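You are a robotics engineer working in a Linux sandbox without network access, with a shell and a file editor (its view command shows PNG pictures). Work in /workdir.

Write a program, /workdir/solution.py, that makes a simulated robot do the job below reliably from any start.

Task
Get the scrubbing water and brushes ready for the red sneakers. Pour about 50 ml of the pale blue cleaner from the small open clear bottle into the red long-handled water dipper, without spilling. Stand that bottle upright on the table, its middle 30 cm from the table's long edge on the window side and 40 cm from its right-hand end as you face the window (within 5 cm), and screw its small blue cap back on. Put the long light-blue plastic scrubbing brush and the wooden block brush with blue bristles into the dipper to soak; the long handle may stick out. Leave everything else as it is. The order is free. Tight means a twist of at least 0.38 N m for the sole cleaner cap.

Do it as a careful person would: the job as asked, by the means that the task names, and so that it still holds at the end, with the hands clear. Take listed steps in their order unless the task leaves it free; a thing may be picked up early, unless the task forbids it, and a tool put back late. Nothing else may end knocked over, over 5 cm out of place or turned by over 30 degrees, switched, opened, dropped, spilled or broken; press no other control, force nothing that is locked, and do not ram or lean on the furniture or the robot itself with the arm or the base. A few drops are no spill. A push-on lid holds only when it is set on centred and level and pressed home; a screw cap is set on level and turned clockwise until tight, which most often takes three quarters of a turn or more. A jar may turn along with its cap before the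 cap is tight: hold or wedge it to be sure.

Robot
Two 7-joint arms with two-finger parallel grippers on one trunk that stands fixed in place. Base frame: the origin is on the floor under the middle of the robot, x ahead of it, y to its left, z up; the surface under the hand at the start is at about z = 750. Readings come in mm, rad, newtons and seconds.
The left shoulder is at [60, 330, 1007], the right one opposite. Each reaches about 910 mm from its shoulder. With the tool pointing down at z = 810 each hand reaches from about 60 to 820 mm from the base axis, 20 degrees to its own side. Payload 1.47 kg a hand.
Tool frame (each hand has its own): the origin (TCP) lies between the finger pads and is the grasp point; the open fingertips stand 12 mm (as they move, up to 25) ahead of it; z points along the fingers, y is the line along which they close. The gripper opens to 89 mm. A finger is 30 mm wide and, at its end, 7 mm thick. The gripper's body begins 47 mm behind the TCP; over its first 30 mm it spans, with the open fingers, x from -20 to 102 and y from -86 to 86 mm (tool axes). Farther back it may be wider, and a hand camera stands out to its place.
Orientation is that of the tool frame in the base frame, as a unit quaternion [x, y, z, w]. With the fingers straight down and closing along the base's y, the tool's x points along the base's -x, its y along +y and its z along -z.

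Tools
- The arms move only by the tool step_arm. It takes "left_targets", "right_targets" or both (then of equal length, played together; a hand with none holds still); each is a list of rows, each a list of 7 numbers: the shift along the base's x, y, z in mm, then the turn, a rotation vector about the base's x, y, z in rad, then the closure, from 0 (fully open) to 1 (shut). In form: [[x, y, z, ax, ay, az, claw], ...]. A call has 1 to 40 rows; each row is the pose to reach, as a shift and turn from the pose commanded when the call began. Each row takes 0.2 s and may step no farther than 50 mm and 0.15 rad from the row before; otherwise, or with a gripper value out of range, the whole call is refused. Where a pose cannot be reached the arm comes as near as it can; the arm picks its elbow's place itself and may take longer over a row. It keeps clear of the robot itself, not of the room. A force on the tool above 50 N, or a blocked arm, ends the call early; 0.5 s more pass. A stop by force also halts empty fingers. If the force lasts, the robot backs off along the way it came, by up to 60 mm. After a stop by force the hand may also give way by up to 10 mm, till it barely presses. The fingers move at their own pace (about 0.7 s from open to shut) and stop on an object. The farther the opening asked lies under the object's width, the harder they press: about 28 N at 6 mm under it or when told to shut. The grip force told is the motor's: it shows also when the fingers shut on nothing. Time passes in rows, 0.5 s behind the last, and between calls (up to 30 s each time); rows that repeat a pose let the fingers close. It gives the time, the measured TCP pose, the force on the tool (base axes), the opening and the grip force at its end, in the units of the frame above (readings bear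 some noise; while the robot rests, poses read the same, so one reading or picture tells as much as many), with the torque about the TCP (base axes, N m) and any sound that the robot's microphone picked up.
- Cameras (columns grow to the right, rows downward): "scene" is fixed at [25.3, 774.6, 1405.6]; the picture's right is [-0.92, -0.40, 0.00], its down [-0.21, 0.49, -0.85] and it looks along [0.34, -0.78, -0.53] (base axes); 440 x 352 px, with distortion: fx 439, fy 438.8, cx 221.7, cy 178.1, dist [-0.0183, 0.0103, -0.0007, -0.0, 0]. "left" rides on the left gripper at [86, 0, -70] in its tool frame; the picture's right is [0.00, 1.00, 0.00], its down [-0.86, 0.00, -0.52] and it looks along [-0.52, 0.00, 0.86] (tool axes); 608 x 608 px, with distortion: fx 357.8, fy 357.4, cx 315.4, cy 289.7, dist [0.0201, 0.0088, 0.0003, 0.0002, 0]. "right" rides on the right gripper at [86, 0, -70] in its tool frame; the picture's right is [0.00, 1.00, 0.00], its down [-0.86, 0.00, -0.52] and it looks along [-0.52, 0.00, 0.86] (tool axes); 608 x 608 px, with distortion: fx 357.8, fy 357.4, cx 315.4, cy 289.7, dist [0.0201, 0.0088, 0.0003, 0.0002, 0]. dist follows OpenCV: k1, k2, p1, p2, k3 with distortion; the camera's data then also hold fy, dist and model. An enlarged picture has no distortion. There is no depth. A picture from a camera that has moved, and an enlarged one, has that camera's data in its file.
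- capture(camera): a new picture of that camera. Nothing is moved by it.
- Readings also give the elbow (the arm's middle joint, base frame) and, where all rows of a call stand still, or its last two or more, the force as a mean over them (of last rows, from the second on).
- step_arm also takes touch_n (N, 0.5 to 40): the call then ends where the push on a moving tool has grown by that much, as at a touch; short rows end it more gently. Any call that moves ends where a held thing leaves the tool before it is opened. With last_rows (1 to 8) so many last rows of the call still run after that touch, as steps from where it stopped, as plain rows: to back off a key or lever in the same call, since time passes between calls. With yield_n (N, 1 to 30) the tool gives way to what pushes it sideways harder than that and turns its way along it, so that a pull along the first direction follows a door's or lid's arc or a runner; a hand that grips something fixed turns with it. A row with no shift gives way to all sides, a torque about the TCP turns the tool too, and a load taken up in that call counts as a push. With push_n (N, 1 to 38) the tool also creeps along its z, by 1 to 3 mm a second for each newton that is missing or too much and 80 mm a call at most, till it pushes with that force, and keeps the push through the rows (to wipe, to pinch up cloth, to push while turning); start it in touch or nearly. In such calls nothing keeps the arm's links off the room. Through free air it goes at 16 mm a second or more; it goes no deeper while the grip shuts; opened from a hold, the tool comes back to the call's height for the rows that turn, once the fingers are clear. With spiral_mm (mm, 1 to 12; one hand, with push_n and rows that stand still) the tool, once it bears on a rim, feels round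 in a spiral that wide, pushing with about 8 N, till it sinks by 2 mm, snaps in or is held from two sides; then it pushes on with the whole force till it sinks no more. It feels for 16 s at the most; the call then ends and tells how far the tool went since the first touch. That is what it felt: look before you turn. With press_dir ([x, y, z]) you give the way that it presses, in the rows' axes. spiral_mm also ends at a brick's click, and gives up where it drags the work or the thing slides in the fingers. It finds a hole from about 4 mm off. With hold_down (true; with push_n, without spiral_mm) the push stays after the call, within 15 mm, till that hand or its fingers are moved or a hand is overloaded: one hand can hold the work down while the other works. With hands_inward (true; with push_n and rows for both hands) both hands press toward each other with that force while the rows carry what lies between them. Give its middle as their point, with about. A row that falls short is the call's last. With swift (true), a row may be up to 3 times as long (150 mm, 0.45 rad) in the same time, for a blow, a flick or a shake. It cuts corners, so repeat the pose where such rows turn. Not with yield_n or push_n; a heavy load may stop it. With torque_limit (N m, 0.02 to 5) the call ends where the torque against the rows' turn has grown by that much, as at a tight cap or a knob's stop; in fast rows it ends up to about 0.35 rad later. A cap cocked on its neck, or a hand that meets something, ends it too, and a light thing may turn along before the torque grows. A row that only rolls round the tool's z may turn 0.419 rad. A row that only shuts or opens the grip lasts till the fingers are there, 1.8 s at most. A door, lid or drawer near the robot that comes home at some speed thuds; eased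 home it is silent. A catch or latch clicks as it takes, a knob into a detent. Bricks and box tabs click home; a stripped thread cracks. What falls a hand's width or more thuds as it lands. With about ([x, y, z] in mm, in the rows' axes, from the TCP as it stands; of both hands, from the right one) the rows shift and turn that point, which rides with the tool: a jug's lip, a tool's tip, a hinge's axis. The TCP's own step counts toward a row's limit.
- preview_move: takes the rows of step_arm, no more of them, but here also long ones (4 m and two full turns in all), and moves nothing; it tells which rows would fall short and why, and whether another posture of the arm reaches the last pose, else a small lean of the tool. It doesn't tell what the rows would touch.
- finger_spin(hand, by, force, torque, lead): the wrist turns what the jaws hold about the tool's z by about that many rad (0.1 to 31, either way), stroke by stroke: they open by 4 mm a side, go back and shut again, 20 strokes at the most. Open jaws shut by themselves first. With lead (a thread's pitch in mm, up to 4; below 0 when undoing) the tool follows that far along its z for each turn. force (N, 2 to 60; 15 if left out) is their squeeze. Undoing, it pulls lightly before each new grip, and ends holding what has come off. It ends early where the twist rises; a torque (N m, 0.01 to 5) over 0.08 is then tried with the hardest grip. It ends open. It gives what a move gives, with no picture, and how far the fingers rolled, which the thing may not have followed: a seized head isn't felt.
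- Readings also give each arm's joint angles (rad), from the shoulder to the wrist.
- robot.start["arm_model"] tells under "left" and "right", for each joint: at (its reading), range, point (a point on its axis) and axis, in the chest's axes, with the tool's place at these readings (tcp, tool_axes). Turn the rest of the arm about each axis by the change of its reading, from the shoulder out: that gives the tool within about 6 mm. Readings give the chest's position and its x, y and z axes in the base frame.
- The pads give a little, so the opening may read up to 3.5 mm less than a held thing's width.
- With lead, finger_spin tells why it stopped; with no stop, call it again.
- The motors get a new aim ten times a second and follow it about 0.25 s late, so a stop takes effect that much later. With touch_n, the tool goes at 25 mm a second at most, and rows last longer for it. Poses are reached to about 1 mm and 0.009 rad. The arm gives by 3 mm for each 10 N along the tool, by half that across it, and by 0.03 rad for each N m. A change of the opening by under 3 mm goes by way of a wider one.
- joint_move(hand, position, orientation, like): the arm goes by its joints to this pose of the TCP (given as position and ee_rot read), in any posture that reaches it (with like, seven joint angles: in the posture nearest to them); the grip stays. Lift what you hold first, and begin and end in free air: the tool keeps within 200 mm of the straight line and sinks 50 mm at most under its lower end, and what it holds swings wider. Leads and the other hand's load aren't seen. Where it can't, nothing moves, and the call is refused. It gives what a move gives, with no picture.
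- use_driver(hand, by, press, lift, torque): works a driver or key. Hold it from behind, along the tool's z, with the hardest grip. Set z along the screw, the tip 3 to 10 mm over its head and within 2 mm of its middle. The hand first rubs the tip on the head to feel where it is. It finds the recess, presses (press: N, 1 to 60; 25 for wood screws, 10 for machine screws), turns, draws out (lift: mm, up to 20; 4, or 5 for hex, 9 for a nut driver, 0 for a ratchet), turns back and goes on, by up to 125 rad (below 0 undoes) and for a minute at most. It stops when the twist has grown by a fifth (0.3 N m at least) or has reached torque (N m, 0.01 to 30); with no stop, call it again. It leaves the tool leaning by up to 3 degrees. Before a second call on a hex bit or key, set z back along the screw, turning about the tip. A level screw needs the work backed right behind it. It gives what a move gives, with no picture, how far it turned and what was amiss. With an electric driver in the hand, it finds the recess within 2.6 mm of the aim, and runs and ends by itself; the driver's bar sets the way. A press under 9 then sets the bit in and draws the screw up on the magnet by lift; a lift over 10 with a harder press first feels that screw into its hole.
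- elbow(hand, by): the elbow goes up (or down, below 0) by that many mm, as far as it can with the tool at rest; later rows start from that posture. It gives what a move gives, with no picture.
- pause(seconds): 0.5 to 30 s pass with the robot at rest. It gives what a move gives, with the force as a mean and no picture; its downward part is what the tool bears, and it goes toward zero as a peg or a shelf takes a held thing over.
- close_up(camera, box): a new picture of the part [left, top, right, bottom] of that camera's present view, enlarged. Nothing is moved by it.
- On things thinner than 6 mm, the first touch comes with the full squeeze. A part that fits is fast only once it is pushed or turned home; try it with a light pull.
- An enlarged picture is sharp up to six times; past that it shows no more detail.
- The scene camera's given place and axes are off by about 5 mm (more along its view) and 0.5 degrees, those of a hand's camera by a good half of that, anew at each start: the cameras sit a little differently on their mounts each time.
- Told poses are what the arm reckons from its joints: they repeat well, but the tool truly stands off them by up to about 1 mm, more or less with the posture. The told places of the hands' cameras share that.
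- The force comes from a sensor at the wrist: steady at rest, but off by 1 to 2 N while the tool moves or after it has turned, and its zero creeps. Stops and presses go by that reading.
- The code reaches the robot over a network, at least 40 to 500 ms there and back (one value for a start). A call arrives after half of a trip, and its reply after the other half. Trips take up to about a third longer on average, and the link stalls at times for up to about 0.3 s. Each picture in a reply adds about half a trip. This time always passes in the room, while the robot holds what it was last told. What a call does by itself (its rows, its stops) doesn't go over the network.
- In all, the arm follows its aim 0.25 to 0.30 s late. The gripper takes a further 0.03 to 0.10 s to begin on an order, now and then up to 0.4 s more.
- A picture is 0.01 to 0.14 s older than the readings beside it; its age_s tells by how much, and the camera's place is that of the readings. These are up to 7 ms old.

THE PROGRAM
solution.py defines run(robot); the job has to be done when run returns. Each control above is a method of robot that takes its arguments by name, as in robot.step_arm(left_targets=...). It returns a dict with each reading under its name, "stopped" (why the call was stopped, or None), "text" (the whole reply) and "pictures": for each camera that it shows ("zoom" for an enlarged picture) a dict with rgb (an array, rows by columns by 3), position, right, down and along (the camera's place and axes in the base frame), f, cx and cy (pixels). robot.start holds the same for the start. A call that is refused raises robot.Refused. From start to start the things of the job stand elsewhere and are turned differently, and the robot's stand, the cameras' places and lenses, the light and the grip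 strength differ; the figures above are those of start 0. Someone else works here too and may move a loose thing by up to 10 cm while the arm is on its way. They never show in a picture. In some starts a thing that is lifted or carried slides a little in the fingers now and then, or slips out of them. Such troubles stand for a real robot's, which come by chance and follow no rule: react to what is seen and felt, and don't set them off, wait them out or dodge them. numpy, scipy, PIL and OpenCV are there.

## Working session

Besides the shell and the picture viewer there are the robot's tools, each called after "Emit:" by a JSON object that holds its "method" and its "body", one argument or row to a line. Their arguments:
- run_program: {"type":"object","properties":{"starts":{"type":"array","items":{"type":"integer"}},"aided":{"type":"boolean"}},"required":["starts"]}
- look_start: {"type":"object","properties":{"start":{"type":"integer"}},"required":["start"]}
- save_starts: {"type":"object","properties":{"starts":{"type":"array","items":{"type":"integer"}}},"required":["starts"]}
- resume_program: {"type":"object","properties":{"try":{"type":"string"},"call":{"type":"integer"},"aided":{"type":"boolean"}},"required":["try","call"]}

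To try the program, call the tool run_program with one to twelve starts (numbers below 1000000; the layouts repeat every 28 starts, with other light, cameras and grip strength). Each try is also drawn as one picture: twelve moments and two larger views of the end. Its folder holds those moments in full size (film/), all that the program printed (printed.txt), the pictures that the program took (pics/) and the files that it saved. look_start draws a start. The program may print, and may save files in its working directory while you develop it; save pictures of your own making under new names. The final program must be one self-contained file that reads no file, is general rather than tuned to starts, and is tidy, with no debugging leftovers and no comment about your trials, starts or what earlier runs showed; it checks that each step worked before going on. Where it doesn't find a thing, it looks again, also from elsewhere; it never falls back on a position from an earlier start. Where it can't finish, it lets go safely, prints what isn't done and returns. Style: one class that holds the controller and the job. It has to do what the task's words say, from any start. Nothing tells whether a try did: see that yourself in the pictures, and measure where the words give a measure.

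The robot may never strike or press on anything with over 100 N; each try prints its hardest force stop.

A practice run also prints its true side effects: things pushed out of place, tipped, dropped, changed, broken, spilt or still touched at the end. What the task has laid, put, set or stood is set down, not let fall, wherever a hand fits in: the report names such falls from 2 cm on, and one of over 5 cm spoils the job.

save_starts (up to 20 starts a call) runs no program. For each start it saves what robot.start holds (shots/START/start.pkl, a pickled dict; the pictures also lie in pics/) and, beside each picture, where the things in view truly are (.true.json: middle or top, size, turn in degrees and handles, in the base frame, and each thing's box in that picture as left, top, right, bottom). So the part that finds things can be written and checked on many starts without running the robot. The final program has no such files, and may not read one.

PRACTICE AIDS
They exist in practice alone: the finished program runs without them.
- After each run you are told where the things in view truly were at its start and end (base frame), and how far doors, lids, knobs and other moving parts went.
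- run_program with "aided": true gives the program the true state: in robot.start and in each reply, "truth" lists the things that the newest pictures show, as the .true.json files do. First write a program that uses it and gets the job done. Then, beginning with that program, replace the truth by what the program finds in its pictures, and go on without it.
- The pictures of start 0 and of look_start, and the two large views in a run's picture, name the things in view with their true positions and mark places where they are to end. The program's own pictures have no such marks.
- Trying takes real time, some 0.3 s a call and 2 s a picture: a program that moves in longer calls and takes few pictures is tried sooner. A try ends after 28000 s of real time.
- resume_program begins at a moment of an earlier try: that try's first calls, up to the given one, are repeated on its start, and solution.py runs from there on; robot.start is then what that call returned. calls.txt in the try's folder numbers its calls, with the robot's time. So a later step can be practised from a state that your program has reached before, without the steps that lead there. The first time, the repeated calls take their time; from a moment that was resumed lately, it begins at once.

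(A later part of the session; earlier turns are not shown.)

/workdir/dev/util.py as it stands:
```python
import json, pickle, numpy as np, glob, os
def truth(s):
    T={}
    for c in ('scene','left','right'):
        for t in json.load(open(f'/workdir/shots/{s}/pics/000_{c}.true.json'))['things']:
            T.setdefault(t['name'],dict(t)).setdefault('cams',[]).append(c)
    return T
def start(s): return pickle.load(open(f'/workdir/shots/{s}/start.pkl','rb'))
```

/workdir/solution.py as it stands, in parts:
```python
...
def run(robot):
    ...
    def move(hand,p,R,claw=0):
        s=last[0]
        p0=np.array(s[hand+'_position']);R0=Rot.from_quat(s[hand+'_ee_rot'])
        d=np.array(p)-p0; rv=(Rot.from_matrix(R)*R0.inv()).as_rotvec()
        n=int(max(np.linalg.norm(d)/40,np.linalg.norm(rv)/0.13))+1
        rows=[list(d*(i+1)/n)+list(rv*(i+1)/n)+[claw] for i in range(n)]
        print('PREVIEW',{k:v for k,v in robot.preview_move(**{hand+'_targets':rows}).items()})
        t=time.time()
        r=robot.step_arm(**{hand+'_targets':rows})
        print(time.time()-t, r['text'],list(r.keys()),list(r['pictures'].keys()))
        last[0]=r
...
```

View /workdir/dev/v.png

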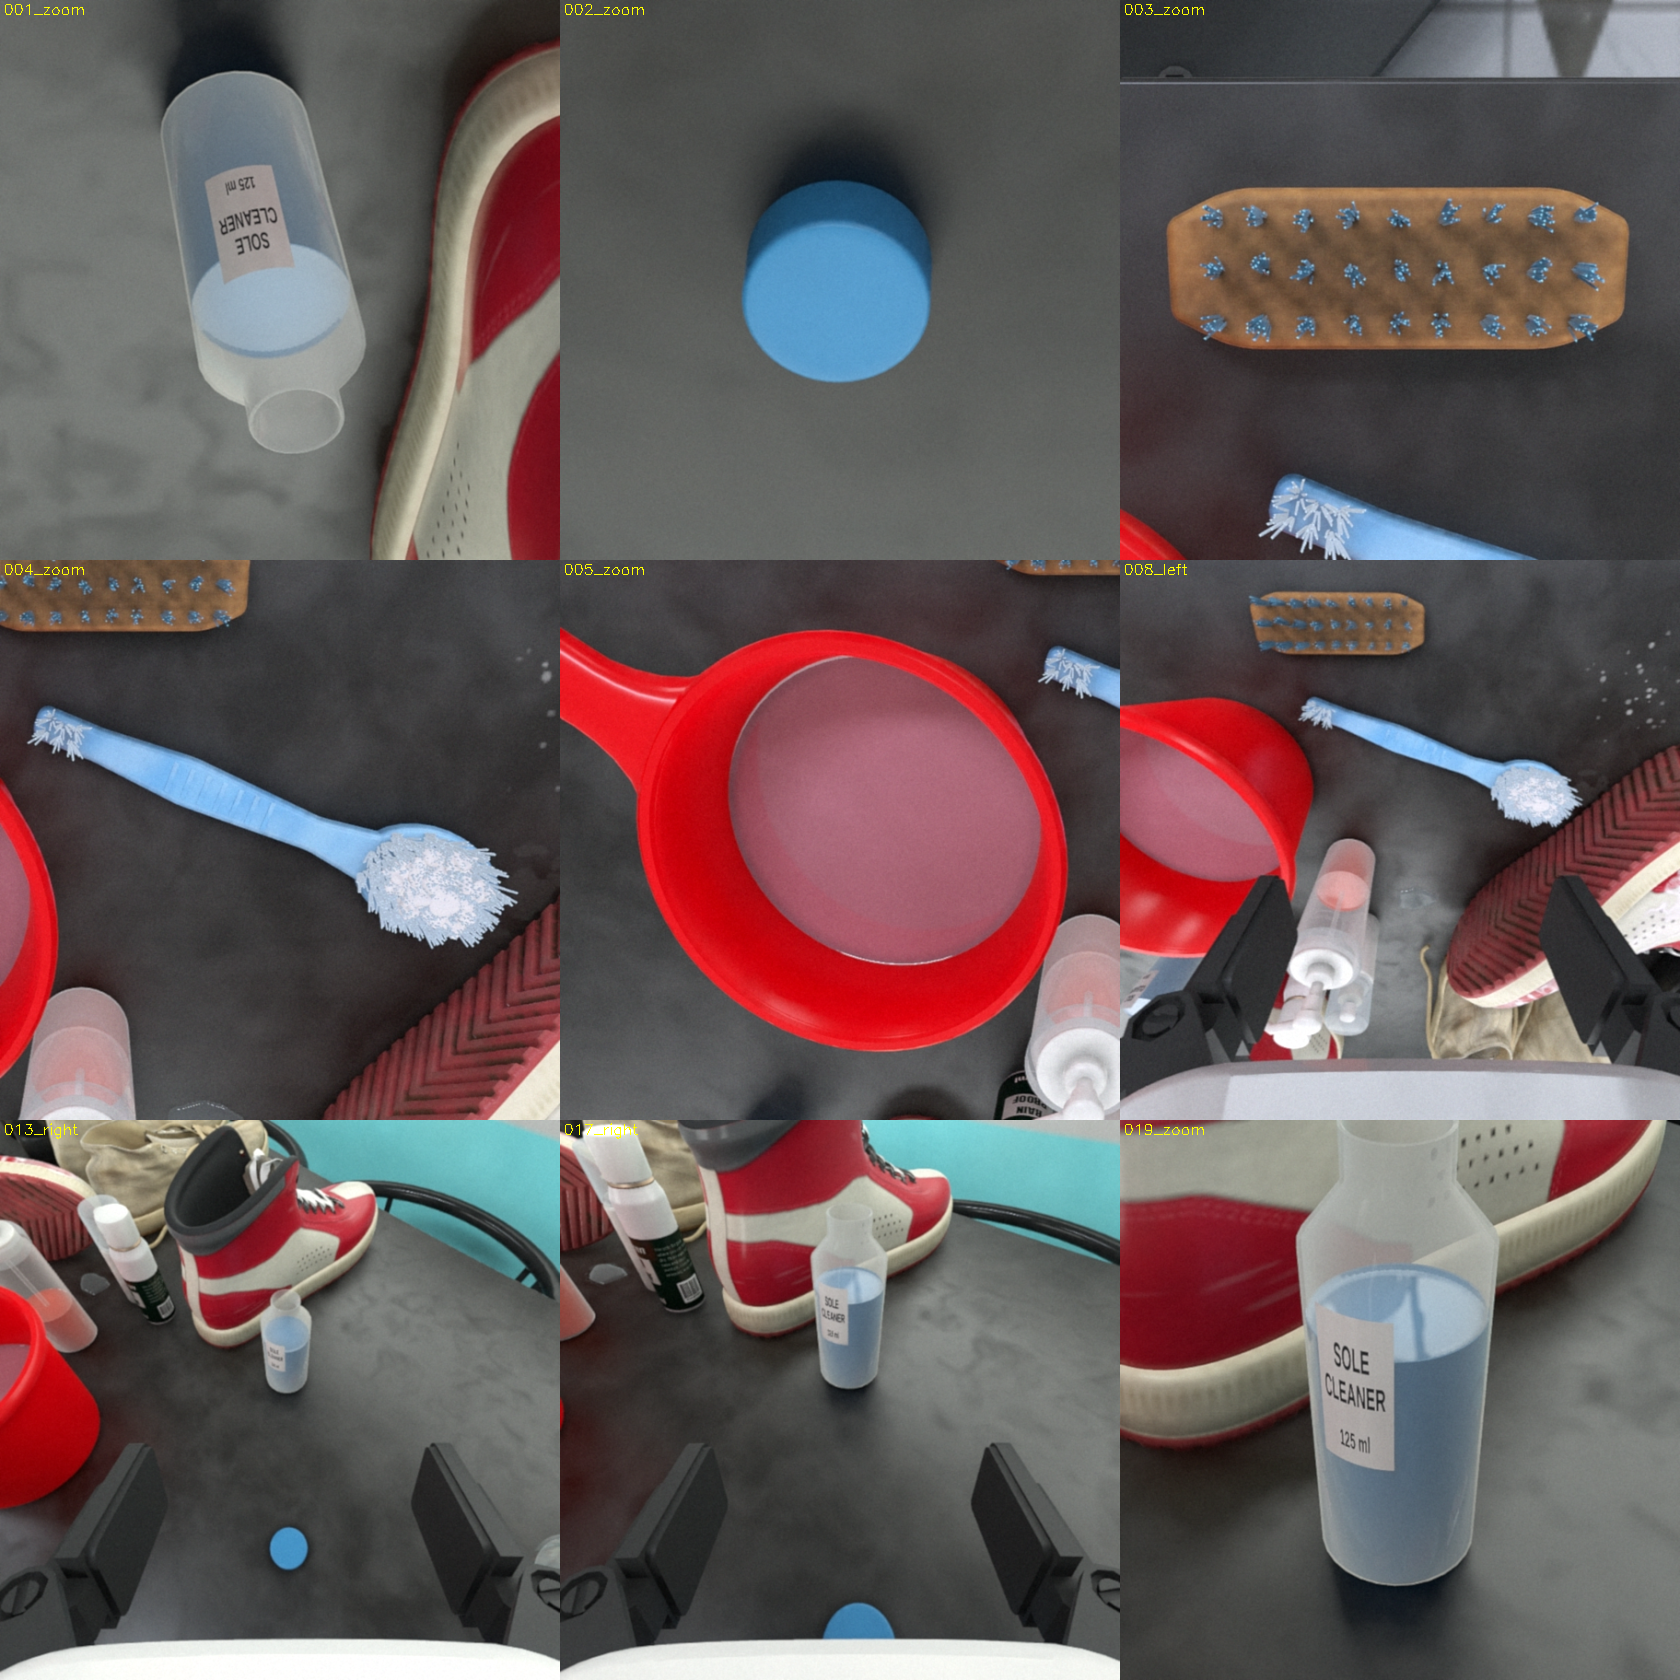

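```bash
cd /workdir/dev; cat >> util.py <<'E'
import cv2
def load(path):
    p=json.load(open(path+'.json')); p={k:(np.array(v) if isinstance(v,list) else v) for k,v in p.items()}
    p['rgb']=cv2.imread(path+'.png')[:,:,::-1].copy(); return p
def KD(p): return np.array([[p['f'],0,p['cx']],[0,p.get('fy',p['f']),p['cy']],[0,0,1.]]),np.array(p.get('dist',np.zeros(5)),float)
def proj(p,X):
    X=np.atleast_2d(np.asarray(X,float)); R=np.array([p['right'],p['down'],p['along']]); c=(X-p['position'])@R.T
    K,D=KD(p); return cv2.projectPoints(c,np.zeros(3),np.zeros(3),K,D)[0][:,0]
def rays(p,uv):
    K,D=KD(p); n=cv2.undistortPoints(np.asarray(uv,float).reshape(-1,1,2),K,D)[:,0]
    R=np.array([p['right'],p['down'],p['along']]); d=np.c_[n,np.ones(len(n))]@R; return d/np.linalg.norm(d,axis=1)[:,None]
def onz(p,uv,z):
    d=rays(p,uv); return p['position']+d*((z-p['position'][2])/d[:,2])[:,None]
def plane_view(p,o,ex,ey,xr,yr,res):
    xs=np.arange(*xr,res); ys=np.arange(*yr,res)[::-1]
    G=np.asarray(o,float)+xs[None,:,None]*np.asarray(ex,float)+ys[:,None,None]*np.asarray(ey,float)
    uv=proj(p,G.reshape(-1,3)).reshape(len(ys),len(xs),2).astype(np.float32)
    return cv2.remap(p['rgb'],uv[...,0],uv[...,1],cv2.INTER_CUBIC),xs,ys
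def grid(im,xs,ys,step=10):
    im=im.copy(); o=im.copy()
    for v in np.arange(np.ceil(xs[0]/step)*step,xs[-1],step):
        i=int(np.argmin(abs(xs-v))); cv2.line(o,(i,0),(i,len(ys)),(255,255,0),1); cv2.putText(im,'%d'%v,(i+1,10),0,0.33,(255,255,0),1);cv2.putText(o,'%d'%v,(i+1,10),0,0.33,(255,255,0),1)
    for v in np.arange(np.ceil(ys[-1]/step)*step,ys[0],step):
        i=int(np.argmin(abs(ys-v))); cv2.line(o,(0,i),(len(xs),i),(255,255,0),1); cv2.putText(im,'%d'%v,(0,i-1),0,0.33,(255,255,0),1);cv2.putText(o,'%d'%v,(0,i-1),0,0.33,(255,255,0),1)
    return cv2.addWeighted(im,0.75,o,0.25,0)
def save(n,im): cv2.imwrite('/workdir/dev/'+n,im[:,:,::-1] if im.ndim==3 else im)
def hcat(ims):
    h=max(i.shape[0] for i in ims); return np.hstack([np.pad(i,((0,h-i.shape[0]),(0,0),(0,0))) for i in ims])
def vcat(ims):
    w=max(i.shape[1] for i in ims); return np.vstack([np.pad(i,((0,0),(0,w-i.shape[1]),(0,0))) for i in ims])
E
cat > m1.py <<'E'
from util import *
R='/workdir/runs/003_start0/pics/'
B=np.array([637,-106,750.])
ims=[]
for n in ['019_zoom','017_right']:
    p=load(R+n); d=B-p['position']; d[2]=0; d/=np.linalg.norm(d); ex=np.array([d[1],-d[0],0])
    ims.append(grid(*plane_view(p,B,ex,[0,0,1],(-35,35),(-15,135),0.2)))
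p=load(R+'000_right')
a=grid(*plane_view(p,[0,0,750],[0,-1,0],[1,0,0],(-250,750),(100,1100),1.3),step=50)
p=load(R+'005_zoom')
b=grid(*plane_view(p,[0,0,874],[0,-1,0],[1,0,0],(-110,110),(290,500),0.4),step=10)
p=load(R+'004_zoom'); t=np.radians(-111)
c=grid(*plane_view(p,[389,197,757],[np.cos(t),np.sin(t),0],[-np.sin(t),np.cos(t),0],(-130,130),(-40,40),0.3),step=10)
p=load(R+'003_zoom'); t=np.radians(-90)
d=grid(*plane_view(p,[295,120,768],[np.cos(t),np.sin(t),0],[-np.sin(t),np.cos(t),0],(-70,70),(-25,25),0.2),step=10)
save('v.png',vcat([hcat(ims+[a]),hcat([b,vcat([c,d])])]))
E
python3 m1.py
```

```text
(no output)
```

View /workdir/dev/v.png

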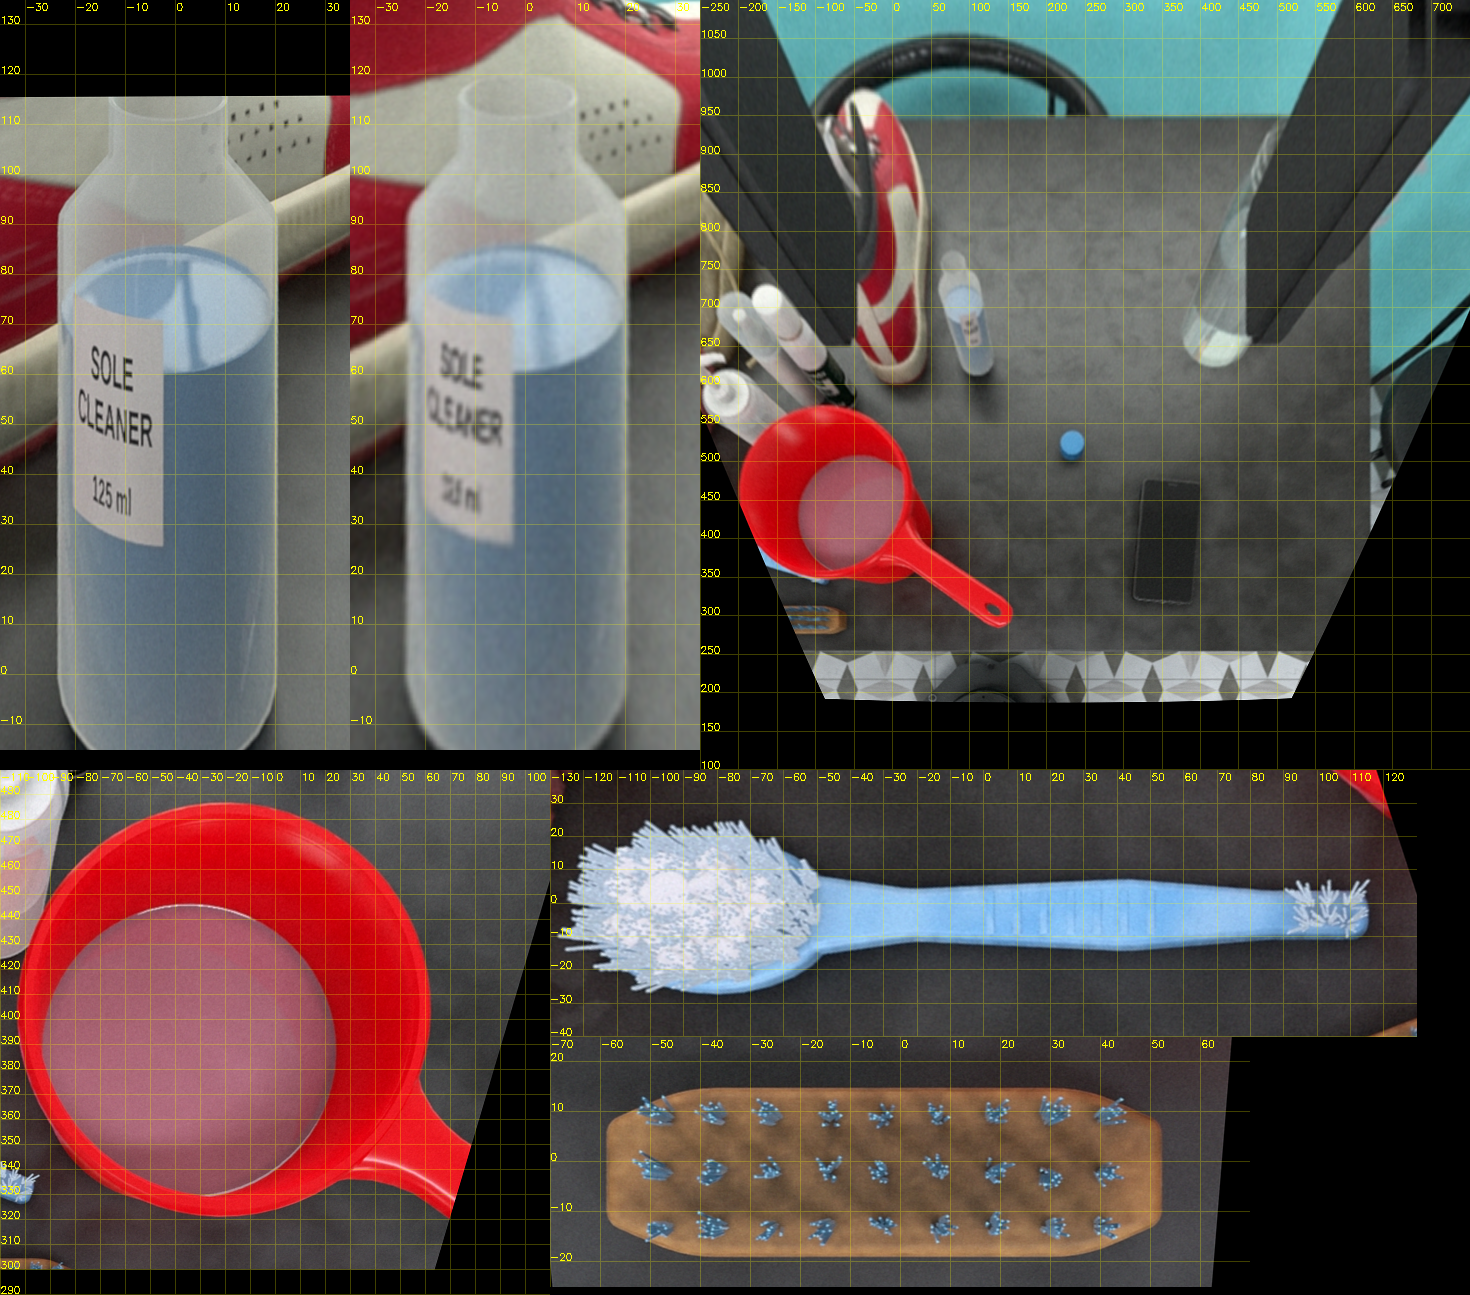

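```bash
cd /workdir && cat > dev/base.py <<'E'
import numpy as np, cv2, time, json
from scipy.spatial.transform import Rotation as Rot
def frame(az,pitch,flip=False):
    az,pitch=np.radians([az,pitch])
    z=np.array([np.cos(az)*np.cos(pitch),np.sin(az)*np.cos(pitch),-np.sin(pitch)])
    y=np.array([np.sin(az),-np.cos(az),0])*(-1 if flip else 1); x=np.cross(y,z)
    return np.c_[x,y,z]
def rod(a,t):
    K=np.array([[0,-a[2],a[1]],[a[2],0,-a[0]],[-a[1],a[0],0]]); return np.eye(3)+np.sin(t)*K+(1-np.cos(t))*K@K
def fk(m,q):
    R=np.eye(3); t=np.array([0,0,1007.]); P=[];A=[];Rs=[]
    for a,p,q0,qi in zip(m['axis'],m['point'],m['at'],q):
        a=np.array(a);a/=np.linalg.norm(a);p=np.array(p)
        P.append(R@p+t);A.append(R@a)
        Ri=rod(a,qi-q0); t=t+R@(p-Ri@p); R=R@Ri; Rs.append((R,t))
    return R@np.array(m['tcp'])+t, R@np.array(m['tool_axes']).T, np.array(P),np.array(A)
def ik(m,p,R,q,it=100):
    q=np.array(q,float); lo,hi=np.array(m['range']).T
    for i in range(it):
        t,Rt,P,A=fk(m,q)
        e=np.r_[(p-t)/300,Rot.from_matrix(R@Rt.T).as_rotvec()]
        if np.linalg.norm(e)<1e-3: return q
        J=np.vstack([np.cross(A,t-P).T/300,A.T])
        dq=J.T@np.linalg.solve(J@J.T+1e-3*np.eye(6),e)
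        q=np.clip(q+dq*min(1,0.3/abs(dq).max()),lo+.03,hi-.03)
    return None
class B:
    def __init__(s,robot):
        s.r=robot; s.last=robot.start; s.claw={h:1-robot.start[h+'_width']/88.7 if robot.start[h+'_finger_force']<3 else 1 for h in('left','right')}
        s.claw={h:float(np.clip(v,0,1)) for h,v in s.claw.items()}
    def pose(s,h): return np.array(s.last[h+'_position']),Rot.from_quat(s.last[h+'_ee_rot']).as_matrix()
    def show(s,h,tag=''):
        r=s.last; extra=[l for l in r['text'].split('\n') if not l.startswith(('left_','right_','chest','t:'))]
        print(tag,'t',r['t'],h,r[h+'_position'],'F',r[h+'_ft_force'],'T',r[h+'_ft_torque'],'w',r[h+'_width'],r[h+'_finger_force'],'q',r[h+'_joint angles'],'STOP' if r['stopped'] else '',r['stopped'] or '',extra)
    def rows(s,h,p,R,claw,v=40,w=0.13,about=None):
        p0,R0=s.pose(h)
        if about is not None: p0=p0+about
        d=np.array(p)-p0; rv=Rot.from_matrix(R@R0.T).as_rotvec()
        n=min(40,int(max(np.linalg.norm(d)/v,np.linalg.norm(rv)/w))+1)
        return [list(d*(i+1)/n)+list(rv*(i+1)/n)+[claw] for i in range(n)]
    def move(s,h,p,R=None,claw=None,v=40,w=0.13,tag='',**k):
        if claw is not None: s.claw[h]=claw
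        if R is None: R=s.pose(h)[1]
        rows=s.rows(h,p,R,s.claw[h],v,w,k.get('about'))
        if 'about' in k: k['about']=list(k['about'])
        s.last=s.r.step_arm(**{h+'_targets':rows},**k); s.show(h,tag); return s.last
    def grip(s,h,c):
        s.claw[h]=c; s.last=s.r.step_arm(**{h+'_targets':[[0]*6+[c]]}); s.show(h,'grip')
    def preview(s,h,p,R): return s.r.preview_move(**{h+'_targets':s.rows(h,p,R,s.claw[h])})['text']
    def jm(s,h,p,R,like=None):
        k={} if like is None else {'like':list(map(float,like))}
        s.last=s.r.joint_move(hand=h,position=list(map(float,p)),orientation=list(Rot.from_matrix(R).as_quat()),**k); s.show(h,'jm')
    def cap(s,c): return s.r.capture(camera=c)
    def truth(s,c,*names):
        T={t['name']:t for t in s.cap(c)['truth']}
        for n in names: print('   TRUTH',T.get(n))
        return T
E
cat dev/base.py > solution.py; cat >> solution.py <<'E'
def run(robot):
    b=B(robot); m=robot.start['arm_model']
    b.jm('right',[480,-330,1000],frame(0,90,True))
    R=frame(-90,31,True); p=np.array([480,200,1120])
    q=ik(m['left'],p,R,[0,-.3,0,2.2,1.5,1.5,-2]); print(q)
    b.jm('left',p,R,q)
    for az in (0,90):
        b.move('right',[480,-330,1000],frame(az,90,True))
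        for c in ((0,0.66) if az==0 else (0,0.33,0.66,1)):
            b.grip('right',c)
            robot.close_up(camera='left',box=[200,190,430,420])
        b.cap('left'); b.cap('scene')
E
```

```text
(no output)
```

Emit:
{"method": "run_program", "body": {
  "starts": [0],
  "aided": true
}}

```text
start 0: the program ran to its end; ended at 21 s after 20 calls; force stops 0; side effects: none; picture: runs/004_start0/film.png
truly, at the start (base frame, mm): sole cleaner bottle middle [637.0, -106.0, 808.0], turned 133.0 degrees; red water dipper middle [368.0, -41.0, 812.0], turned -125.0 degrees; right table top top [606.0, -380.0, 750.0], turned -90.0 degrees; blue scrubbing brush middle [389.0, 197.0, 765.0], turned -111.0 degrees; blue-bristled block brush middle [295.0, 120.0, 771.0], turned -90.0 degrees; soap pump middle [499.0, 102.0, 912.0], slid to -0.0 (shut 0.0, open 10.0); pump top middle [498.0, 106.0, 823.0], turned -90.0 degrees; white spray cap middle [589.0, 68.0, 867.0], turned -102.0 degrees; soap pump bottle middle [498.0, 106.0, 813.0], turned -90.0 degrees; white cleaner spray button middle [592.0, 111.0, 856.0], slid to -0.0 (shut 0.0, open 4.0); clear spray cap middle [592.0, 111.0, 848.0], turned -90.0 degrees; phone middle [396.0, -352.0, 755.0], turned -95.0 degrees; waterproofing spray can middle [589.0, 68.0, 805.0], turned -102.0 degrees; sole cleaner cap middle [520.0, -230.0, 757.0], turned -90.0 degrees; white cleaner spray middle [592.0, 111.0, 798.0], turned -90.0 degrees; right red sneaker middle [535.0, 353.0, 801.0], turned -41.0 degrees
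truly, at the end (base frame, mm): sole cleaner bottle middle [637.0, -106.0, 808.0], turned 133.0 degrees; red water dipper middle [368.0, -41.0, 812.0], turned -125.0 degrees; right table top top [606.0, -380.0, 750.0], turned -90.0 degrees; blue scrubbing brush middle [389.0, 197.0, 765.0], turned -111.0 degrees; blue-bristled block brush middle [295.0, 120.0, 771.0], turned -90.0 degrees; soap pump middle [499.0, 102.0, 912.0], slid to -0.0 (shut 0.0, open 10.0); phone middle [396.0, -352.0, 755.0], turned -95.0 degrees; sole cleaner cap middle [520.0, -230.0, 757.0], turned -90.0 degrees; pump top middle [498.0, 106.0, 823.0], turned -90.0 degrees; glass jar middle [665.0, -415.0, 836.0], turned -90.0 degrees; white cleaner spray button middle [592.0, 111.0, 856.0], slid to -0.0 (shut 0.0, open 4.0); white spray cap middle [589.0, 68.0, 867.0], turned -102.0 degrees; clear spray cap middle [592.0, 111.0, 848.0], turned -90.0 degrees; soap pump bottle middle [498.0, 106.0, 813.0], turned -90.0 degrees; right red sneaker middle [535.0, 353.0, 801.0], turned -41.0 degrees; white cleaner spray middle [592.0, 111.0, 798.0], turned -90.0 degrees
truly, parts that move: soap pump slides from 0 (shut) to 10 (open) mm: -0 at the start, -0 to -0 on the way, -0 at the end; white cleaner spray button slides from 0 (shut) to 4 (open) mm: -0 at the start, -0 to -0 on the way, -0 at the end; small spray bottle trigger turns from 0 (shut) to 20 (open) degrees: -0 at the start, -0 to -0 on the way, -0 at the end
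jm t 1.6 right [479.3, -330.5, 999.1] F [0.1, -0.1, 0.1] T [0.01, 0.01, 0.0] w 88.7 0.1 q [1.262, -0.459, -1.087, 2.124, -0.421, 1.272, -2.786]   []
None
jm t 6.6 left [480.1, 199.8, 1120.4] F [0.6, -0.3, 0.7] T [0.12, 0.02, -0.07] w 88.7 0.1 q [-0.276, -0.154, 0.079, 2.04, 1.005, 1.576, 1.196]   []
 t 7.5 right [480.0, -329.9, 999.9] F [0.1, 0.0, 0.0] T [0.01, 0.02, 0.0] w 88.7 0.0 q [1.262, -0.461, -1.087, 2.124, -0.424, 1.272, -2.793]   ["right joints allow a turn about the tool's z of: [6.109, -0.698]"]
grip t 8.4 right [480.0, -329.9, 999.9] F [0.0, -0.2, 0.0] T [0.03, 0.01, 0.0] w 88.7 0.1 q [1.262, -0.461, -1.086, 2.124, -0.424, 1.272, -2.793]   ["right joints allow a turn about the tool's z of: [6.109, -0.698]"]
grip t 10.0 right [480.0, -329.9, 999.9] F [0.1, -0.2, -0.1] T [0.03, 0.02, 0.01] w 29.6 0.0 q [1.262, -0.461, -1.086, 2.124, -0.424, 1.272, -2.793]   ["right joints allow a turn about the tool's z of: [6.109, -0.698]"]
 t 13.6 right [479.8, -330.0, 999.4] F [0.1, -0.3, 0.2] T [0.0, 0.07, -0.01] w 29.6 0.0 q [2.435, -1.941, -0.522, 1.986, -1.576, 2.658, -3.065]   ['right hand out of reach, approached as far as the arm can: row 9 (row 9: joint 7 at its end (1 is at the shoulder); short by 0.0 mm and 0.105 rad)', "right joints allow a turn about the tool's z of: [6.109, 0.0]"]
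grip t 15.1 right [479.7, -330.1, 999.5] F [0.2, -0.2, 0.1] T [0.01, 0.08, -0.01] w 88.4 0.1 q [2.433, -1.939, -0.524, 1.984, -1.574, 2.656, -3.058]   ["right joints allow a turn about the tool's z of: [6.109, 0.0]"]
grip t 16.8 right [479.7, -330.1, 999.4] F [0.2, -0.1, 0.0] T [-0.01, 0.07, -0.01] w 59.7 0.0 q [2.433, -1.939, -0.524, 1.984, -1.574, 2.656, -3.058]   ["right joints allow a turn about the tool's z of: [6.109, 0.0]"]
grip t 18.4 right [479.7, -330.1, 999.4] F [0.2, -0.2, 0.3] T [0.0, 0.07, -0.01] w 30.4 0.1 q [2.433, -1.939, -0.524, 1.984, -1.574, 2.656, -3.058]   ["right joints allow a turn about the tool's z of: [6.109, 0.0]"]
grip t 20.0 right [479.7, -330.1, 999.4] F [0.2, -0.2, 0.1] T [0.0, 0.07, -0.01] w 0.0 21.9 q [2.433, -1.939, -0.524, 1.984, -1.574, 2.656, -3.058]   ["right joints allow a turn about the tool's z of: [6.109, 0.0]"]
```

```bash
cd /workdir/dev; cat > m2.py <<'E'
from util import *
R='/workdir/runs/004_start0/pics/'
z=sorted(glob.glob(R+'*zoom.png')); l=sorted(glob.glob(R+'*left.png'))
ims=[]
for n in [z[0],z[1],z[2],z[3],z[4],z[5]]:
    p=load(n[:-4]); ims.append(grid(*plane_view(p,[480,-330,1000],[-1,0,0],[0,0,1],(-100,150) if n in z[:2] else (-100,100),(-40,220),0.45),step=20))
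p=load(l[1][:-4]); a=grid(*plane_view(p,[480,-330,1000],[-1,0,0],[0,0,1],(-100,560),(-250,350),1.05),step=50)
save('v.png',vcat([hcat(ims[:2]+[a]),hcat(ims[2:])]))
E
python3 m2.py
```

```text
(no output)
```

View /workdir/dev/v.png

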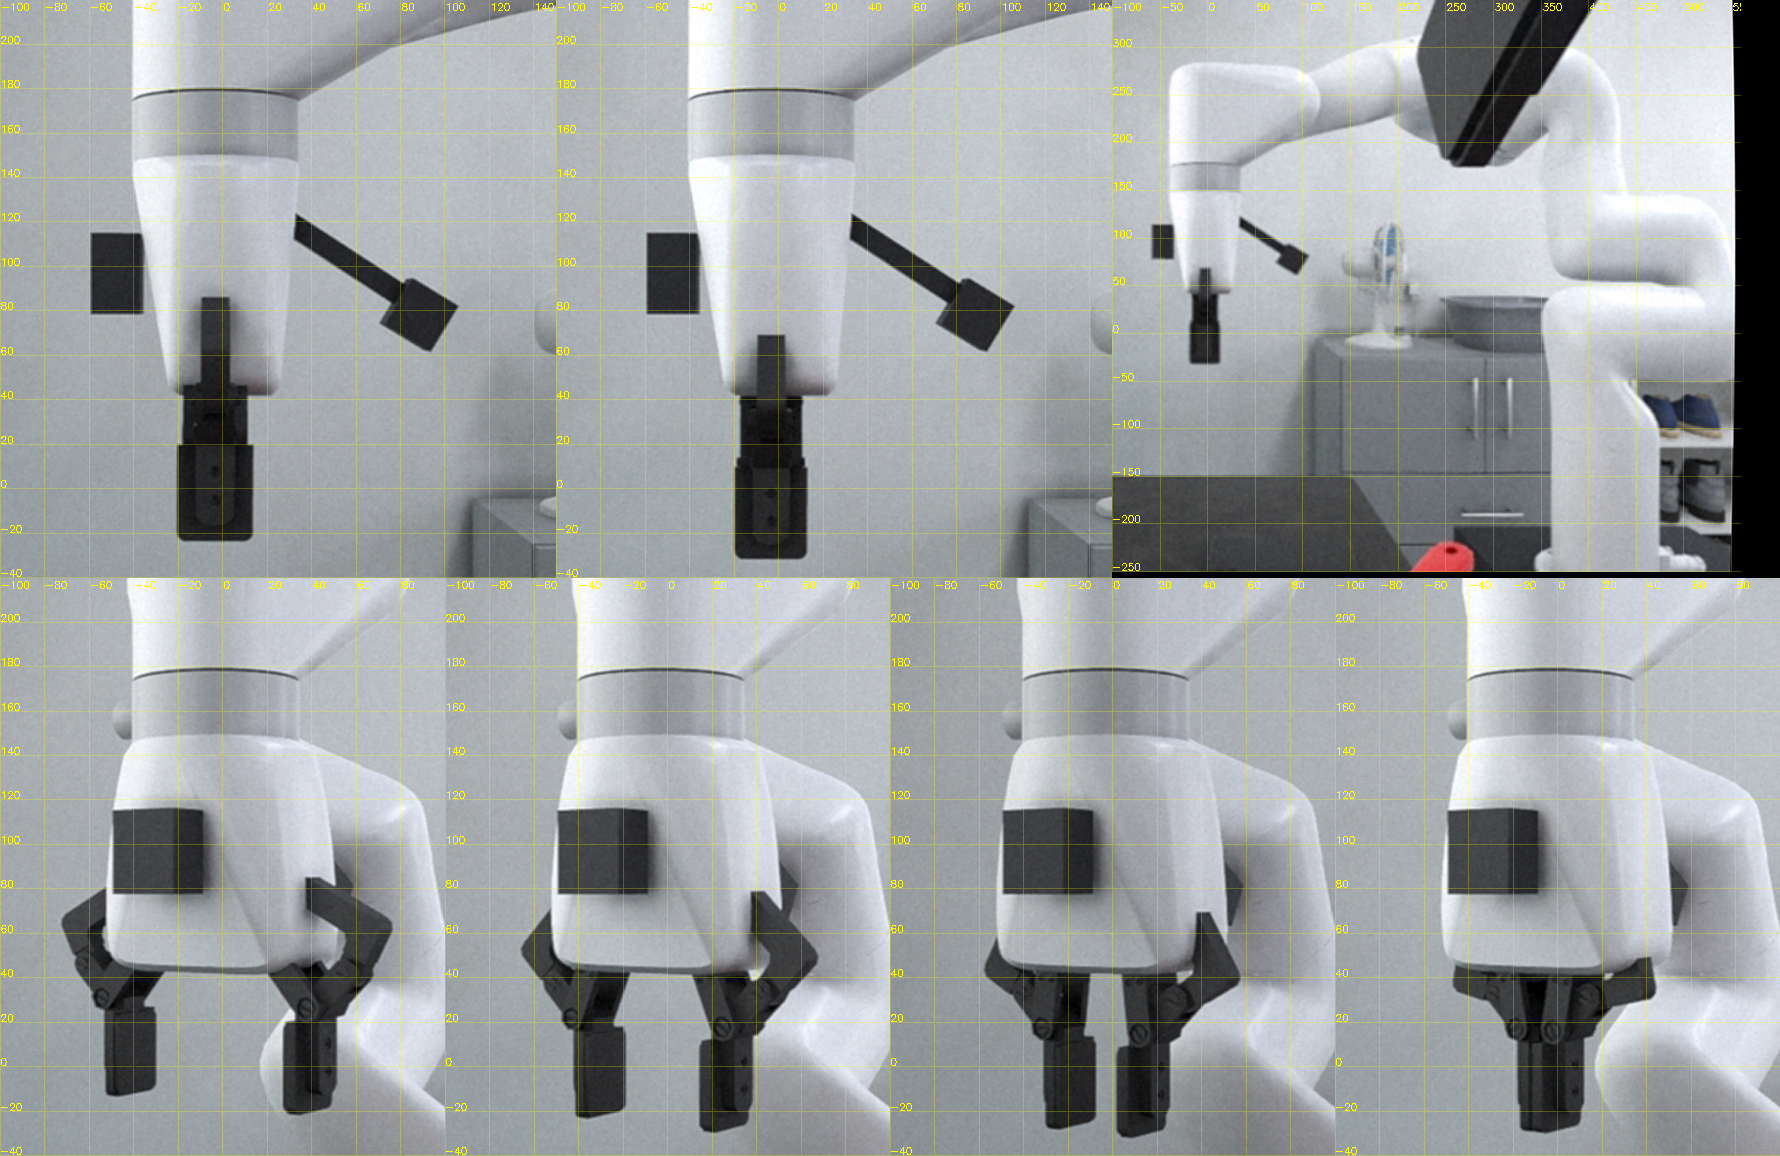

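```bash
cd /workdir && cat dev/base.py > solution.py; cat >> solution.py <<'E'
def run(robot):
    b=B(robot); m=robot.start['arm_model']
    Bp=np.array([637,-106,750.])
    R=frame(40,20); g=Bp+[0,0,50]
    b.jm('right',g-R[:,2]*100+[0,0,130],R,[0.1,-0.2,-0.1,2.58,1.7,0.67,-2.0])
    b.move('right',g-R[:,2]*100,R)
    b.cap('right')
    b.move('right',g,R,v=15)
    b.last=robot.pause(seconds=2); b.show('right','empty')
    b.grip('right',1)
    b.cap('right')
    b.move('right',g+[0,0,20],R,v=10)
    b.last=robot.pause(seconds=2); b.show('right','held')
    b.move('right',g+[0,0,150],R,v=20)
    b.truth('right','sole cleaner bottle')
    az=100; R=frame(az,20); u=np.array([np.cos(np.radians(az)),np.sin(np.radians(az)),0]); ax=np.cross([0,0,1],u)
    C=np.array([402,18,0.])
    lip=u*12+[0,0,66]
    def at(tilt):
        T=rod(ax,np.radians(tilt)); z=np.interp(tilt,[0,50,70,85],[1016,945,915,900]); back=np.interp(tilt,[0,50],[60,35])
        return C-u*back+[0,0,z]-T@lip,T@R
    def tilt(a,c,step):
        p0,R0=b.pose('right'); rows=[]
        for t in np.linspace(a,c,int(abs(c-a)/step)+2)[1:]:
            p,Rt=at(t); rows.append(list(p-p0)+list(Rot.from_matrix(Rt@R0.T).as_rotvec())+[1])
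        b.last=robot.step_arm(right_targets=rows); b.show('right','tilt %s'%c)
    b.move('right',*at(0),v=20,w=0.08)
    b.last=robot.pause(seconds=2); b.show('right','up')
    b.cap('right')
    for a in (60,68,74,79,83):
        tilt(0,50,5); tilt(50,a,1.5)
        b.cap('right'); robot.close_up(camera='scene',box=[140,110,260,230])
        b.last=robot.pause(seconds=3); b.show('right','wait')
        tilt(a,0,5)
        b.last=robot.pause(seconds=2); b.show('right','up')
        b.truth('right','sole cleaner bottle','red water dipper')
    R=frame(25,20); g=np.array([655,-215,800.])
    b.move('right',g+[0,0,150],R,v=20,w=0.08)
    b.move('right',g+[0,0,10],R,v=20)
    b.move('right',g+[0,0,-4],R,v=2,touch_n=3)
    b.grip('right',0)
    b.move('right',g-R[:,2]*100,R,v=20)
    b.truth('right','sole cleaner bottle')
    robot.close_up(camera='right',box=[170,30,460,320])
    b.move('right',g-R[:,2]*100+[0,0,150],R)
E
```

```text
(no output)
```

Emit:
{"method": "run_program", "body": {
  "starts": [0],
  "aided": true
}}

```text
start 0: the program ran to its end; ended at 129 s after 62 calls; force stops 0; side effects: none; picture: runs/005_start0/film.png
truly, at the start (base frame, mm): sole cleaner bottle middle [637.0, -106.0, 808.0], turned 133.0 degrees; red water dipper middle [368.0, -41.0, 812.0], turned -125.0 degrees; right table top top [606.0, -380.0, 750.0], turned -90.0 degrees; blue scrubbing brush middle [389.0, 197.0, 765.0], turned -111.0 degrees; blue-bristled block brush middle [295.0, 120.0, 771.0], turned -90.0 degrees; soap pump middle [499.0, 102.0, 912.0], slid to -0.0 (shut 0.0, open 10.0); pump top middle [498.0, 106.0, 823.0], turned -90.0 degrees; white spray cap middle [589.0, 68.0, 867.0], turned -102.0 degrees; soap pump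 bottle middle [498.0, 106.0, 813.0], turned -90.0 degrees; white cleaner spray button middle [592.0, 111.0, 856.0], slid to -0.0 (shut 0.0, open 4.0); clear spray cap middle [592.0, 111.0, 848.0], turned -90.0 degrees; phone middle [396.0, -352.0, 755.0], turned -95.0 degrees; waterproofing spray can middle [589.0, 68.0, 805.0], turned -102.0 degrees; sole cleaner cap middle [520.0, -230.0, 757.0], turned -90.0 degrees; white cleaner spray middle [592.0, 111.0, 798.0], turned -90.0 degrees; right red sneaker middle [535.0, 353.0, 801.0], turned -41.0 degrees
truly, at the end (base frame, mm): sole cleaner bottle middle [657.0, -215.0, 808.0], turned 127.0 degrees; red water dipper middle [368.0, -41.0, 812.0], turned -125.0 degrees; right table top top [606.0, -380.0, 750.0], turned -90.0 degrees; blue scrubbing brush middle [389.0, 197.0, 765.0], turned -111.0 degrees; blue-bristled block brush middle [295.0, 120.0, 771.0], turned -90.0 degrees; sole cleaner cap middle [520.0, -230.0, 757.0], turned -90.0 degrees; glass jar middle [665.0, -415.0, 836.0], turned -90.0 degrees; soap pump middle [499.0, 102.0, 912.0], slid to -0.0 (shut 0.0, open 10.0); phone middle [396.0, -352.0, 755.0], turned -95.0 degrees; pump top middle [498.0, 106.0, 823.0], turned -90.0 degrees; white spray cap middle [589.0, 68.0, 867.0], turned -102.0 degrees; left red sneaker middle [754.0, 6.0, 834.0], turned 5.0 degrees; waterproofing spray can middle [589.0, 68.0, 805.0], turned -102.0 degrees; soap pump bottle middle [498.0, 106.0, 813.0], turned -90.0 degrees; white cleaner spray button middle [592.0, 111.0, 856.0], slid to -0.0 (shut 0.0, open 4.0); small spray bottle trigger middle [839.0, -521.0, 930.0], turned to -0.0 degrees (shut 0.0, open 20.0)
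truly, parts that move: soap pump slides from 0 (shut) to 10 (open) mm: -0 at the start, -0 to -0 on the way, -0 at the end; white cleaner spray button slides from 0 (shut) to 4 (open) mm: -0 at the start, -0 to -0 on the way, -0 at the end; small spray bottle trigger turns from 0 (shut) to 20 (open) degrees: -0 at the start, -0 to -0 on the way, -0 at the end
t 111.8 right [414.5, -53.4, 950.3] F [-0.1, -1.0, -1.2] T [0.16, -0.09, 0.05] w 42.3 25.4 q [0.051, 0.042, 0.119, 2.395, 1.335, 1.309, -2.41]   ["right joints allow a turn about the tool's z of: [5.411, -0.524]"]
up t 114.5 right [414.3, -53.4, 950.2] F [-0.3, -0.8, -1.2] T [0.15, -0.1, 0.02] w 42.3 25.8 q [0.051, 0.042, 0.119, 2.395, 1.333, 1.307, -2.409]   []
   TRUTH {'name': 'sole cleaner bottle', 'centre': [415.0, -55.0, 956.0], 'size': [44.0, 44.0, 116.0], 'yaw': -158.0, 'tilt': 2, 'foot_top_z': [897.0, 1015.0]}
   TRUTH {'name': 'red water dipper', 'centre': [368.0, -41.0, 812.0], 'size': [296.0, 153.0, 124.0], 'yaw': -125.0, 'tilt': 0, 'foot_top_z': [750.0, 874.0], 'handles': [[325.0, -103.0, 865.0]]}
 t 119.0 right [654.5, -214.9, 949.6] F [-0.6, -0.5, -1.2] T [0.08, -0.19, 0.13] w 42.3 25.4 q [0.068, 0.166, 0.075, 2.192, 2.538, 0.496, -2.707]   ["right joints allow a turn about the tool's z of: [6.283, -0.349]"]
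 t 121.2 right [655.2, -214.8, 810.1] F [-0.5, -0.6, -0.9] T [0.06, -0.15, 0.16] w 42.3 25.6 q [0.047, 0.499, 0.056, 2.194, 2.7, 0.794, -2.972]   ["right joints allow a turn about the tool's z of: [6.283, -1.396]"]
 t 123.4 right [655.9, -215.1, 803.0] F [-0.1, 0.2, -0.1] T [0.01, 0.01, -0.02] w 42.3 26.1 q [0.051, 0.518, 0.051, 2.187, 2.702, 0.806, -2.976] STOP stopped in row 7 (right hand): the force on the tool changed by as much as was asked; the commanded pose now lies on the row's line, as far along as the tool got ["right joints allow a turn about the tool's z of: [6.283, -1.396]", "stopped in row 7 (right hand): the force on the tool changed by as much as was asked; the commanded pose now lies on the row's line, as far along as the tool got"]
grip t 124.7 right [655.5, -215.2, 802.9] F [0.0, 0.0, -0.1] T [0.02, 0.0, -0.01] w 88.7 0.1 q [0.051, 0.518, 0.051, 2.189, 2.702, 0.808, -2.976]   ["right joints allow a turn about the tool's z of: [6.283, -1.396]"]
 t 126.4 right [569.0, -254.7, 834.5] F [0.2, 0.2, -0.4] T [0.02, -0.04, -0.03] w 88.7 0.0 q [-0.005, 0.236, 0.01, 2.538, 2.618, 0.897, -2.948]   ["right joints allow a turn about the tool's z of: [6.283, -0.175]"]
   TRUTH {'name': 'sole cleaner bottle', 'centre': [657.0, -215.0, 808.0], 'size': [44.0, 44.0, 116.0], 'yaw': 127.0, 'tilt': 0, 'foot_top_z': [750.0, 866.0]}
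 t 128.5 right [570.1, -254.4, 984.7] F [0.6, -0.1, 0.3] T [0.01, 0.02, 0.03] w 88.7 0.1 q [0.037, -0.18, 0.04, 2.498, 2.375, 0.504, -2.567]   ["right joints allow a turn about the tool's z of: [5.76, -0.524]"]
```

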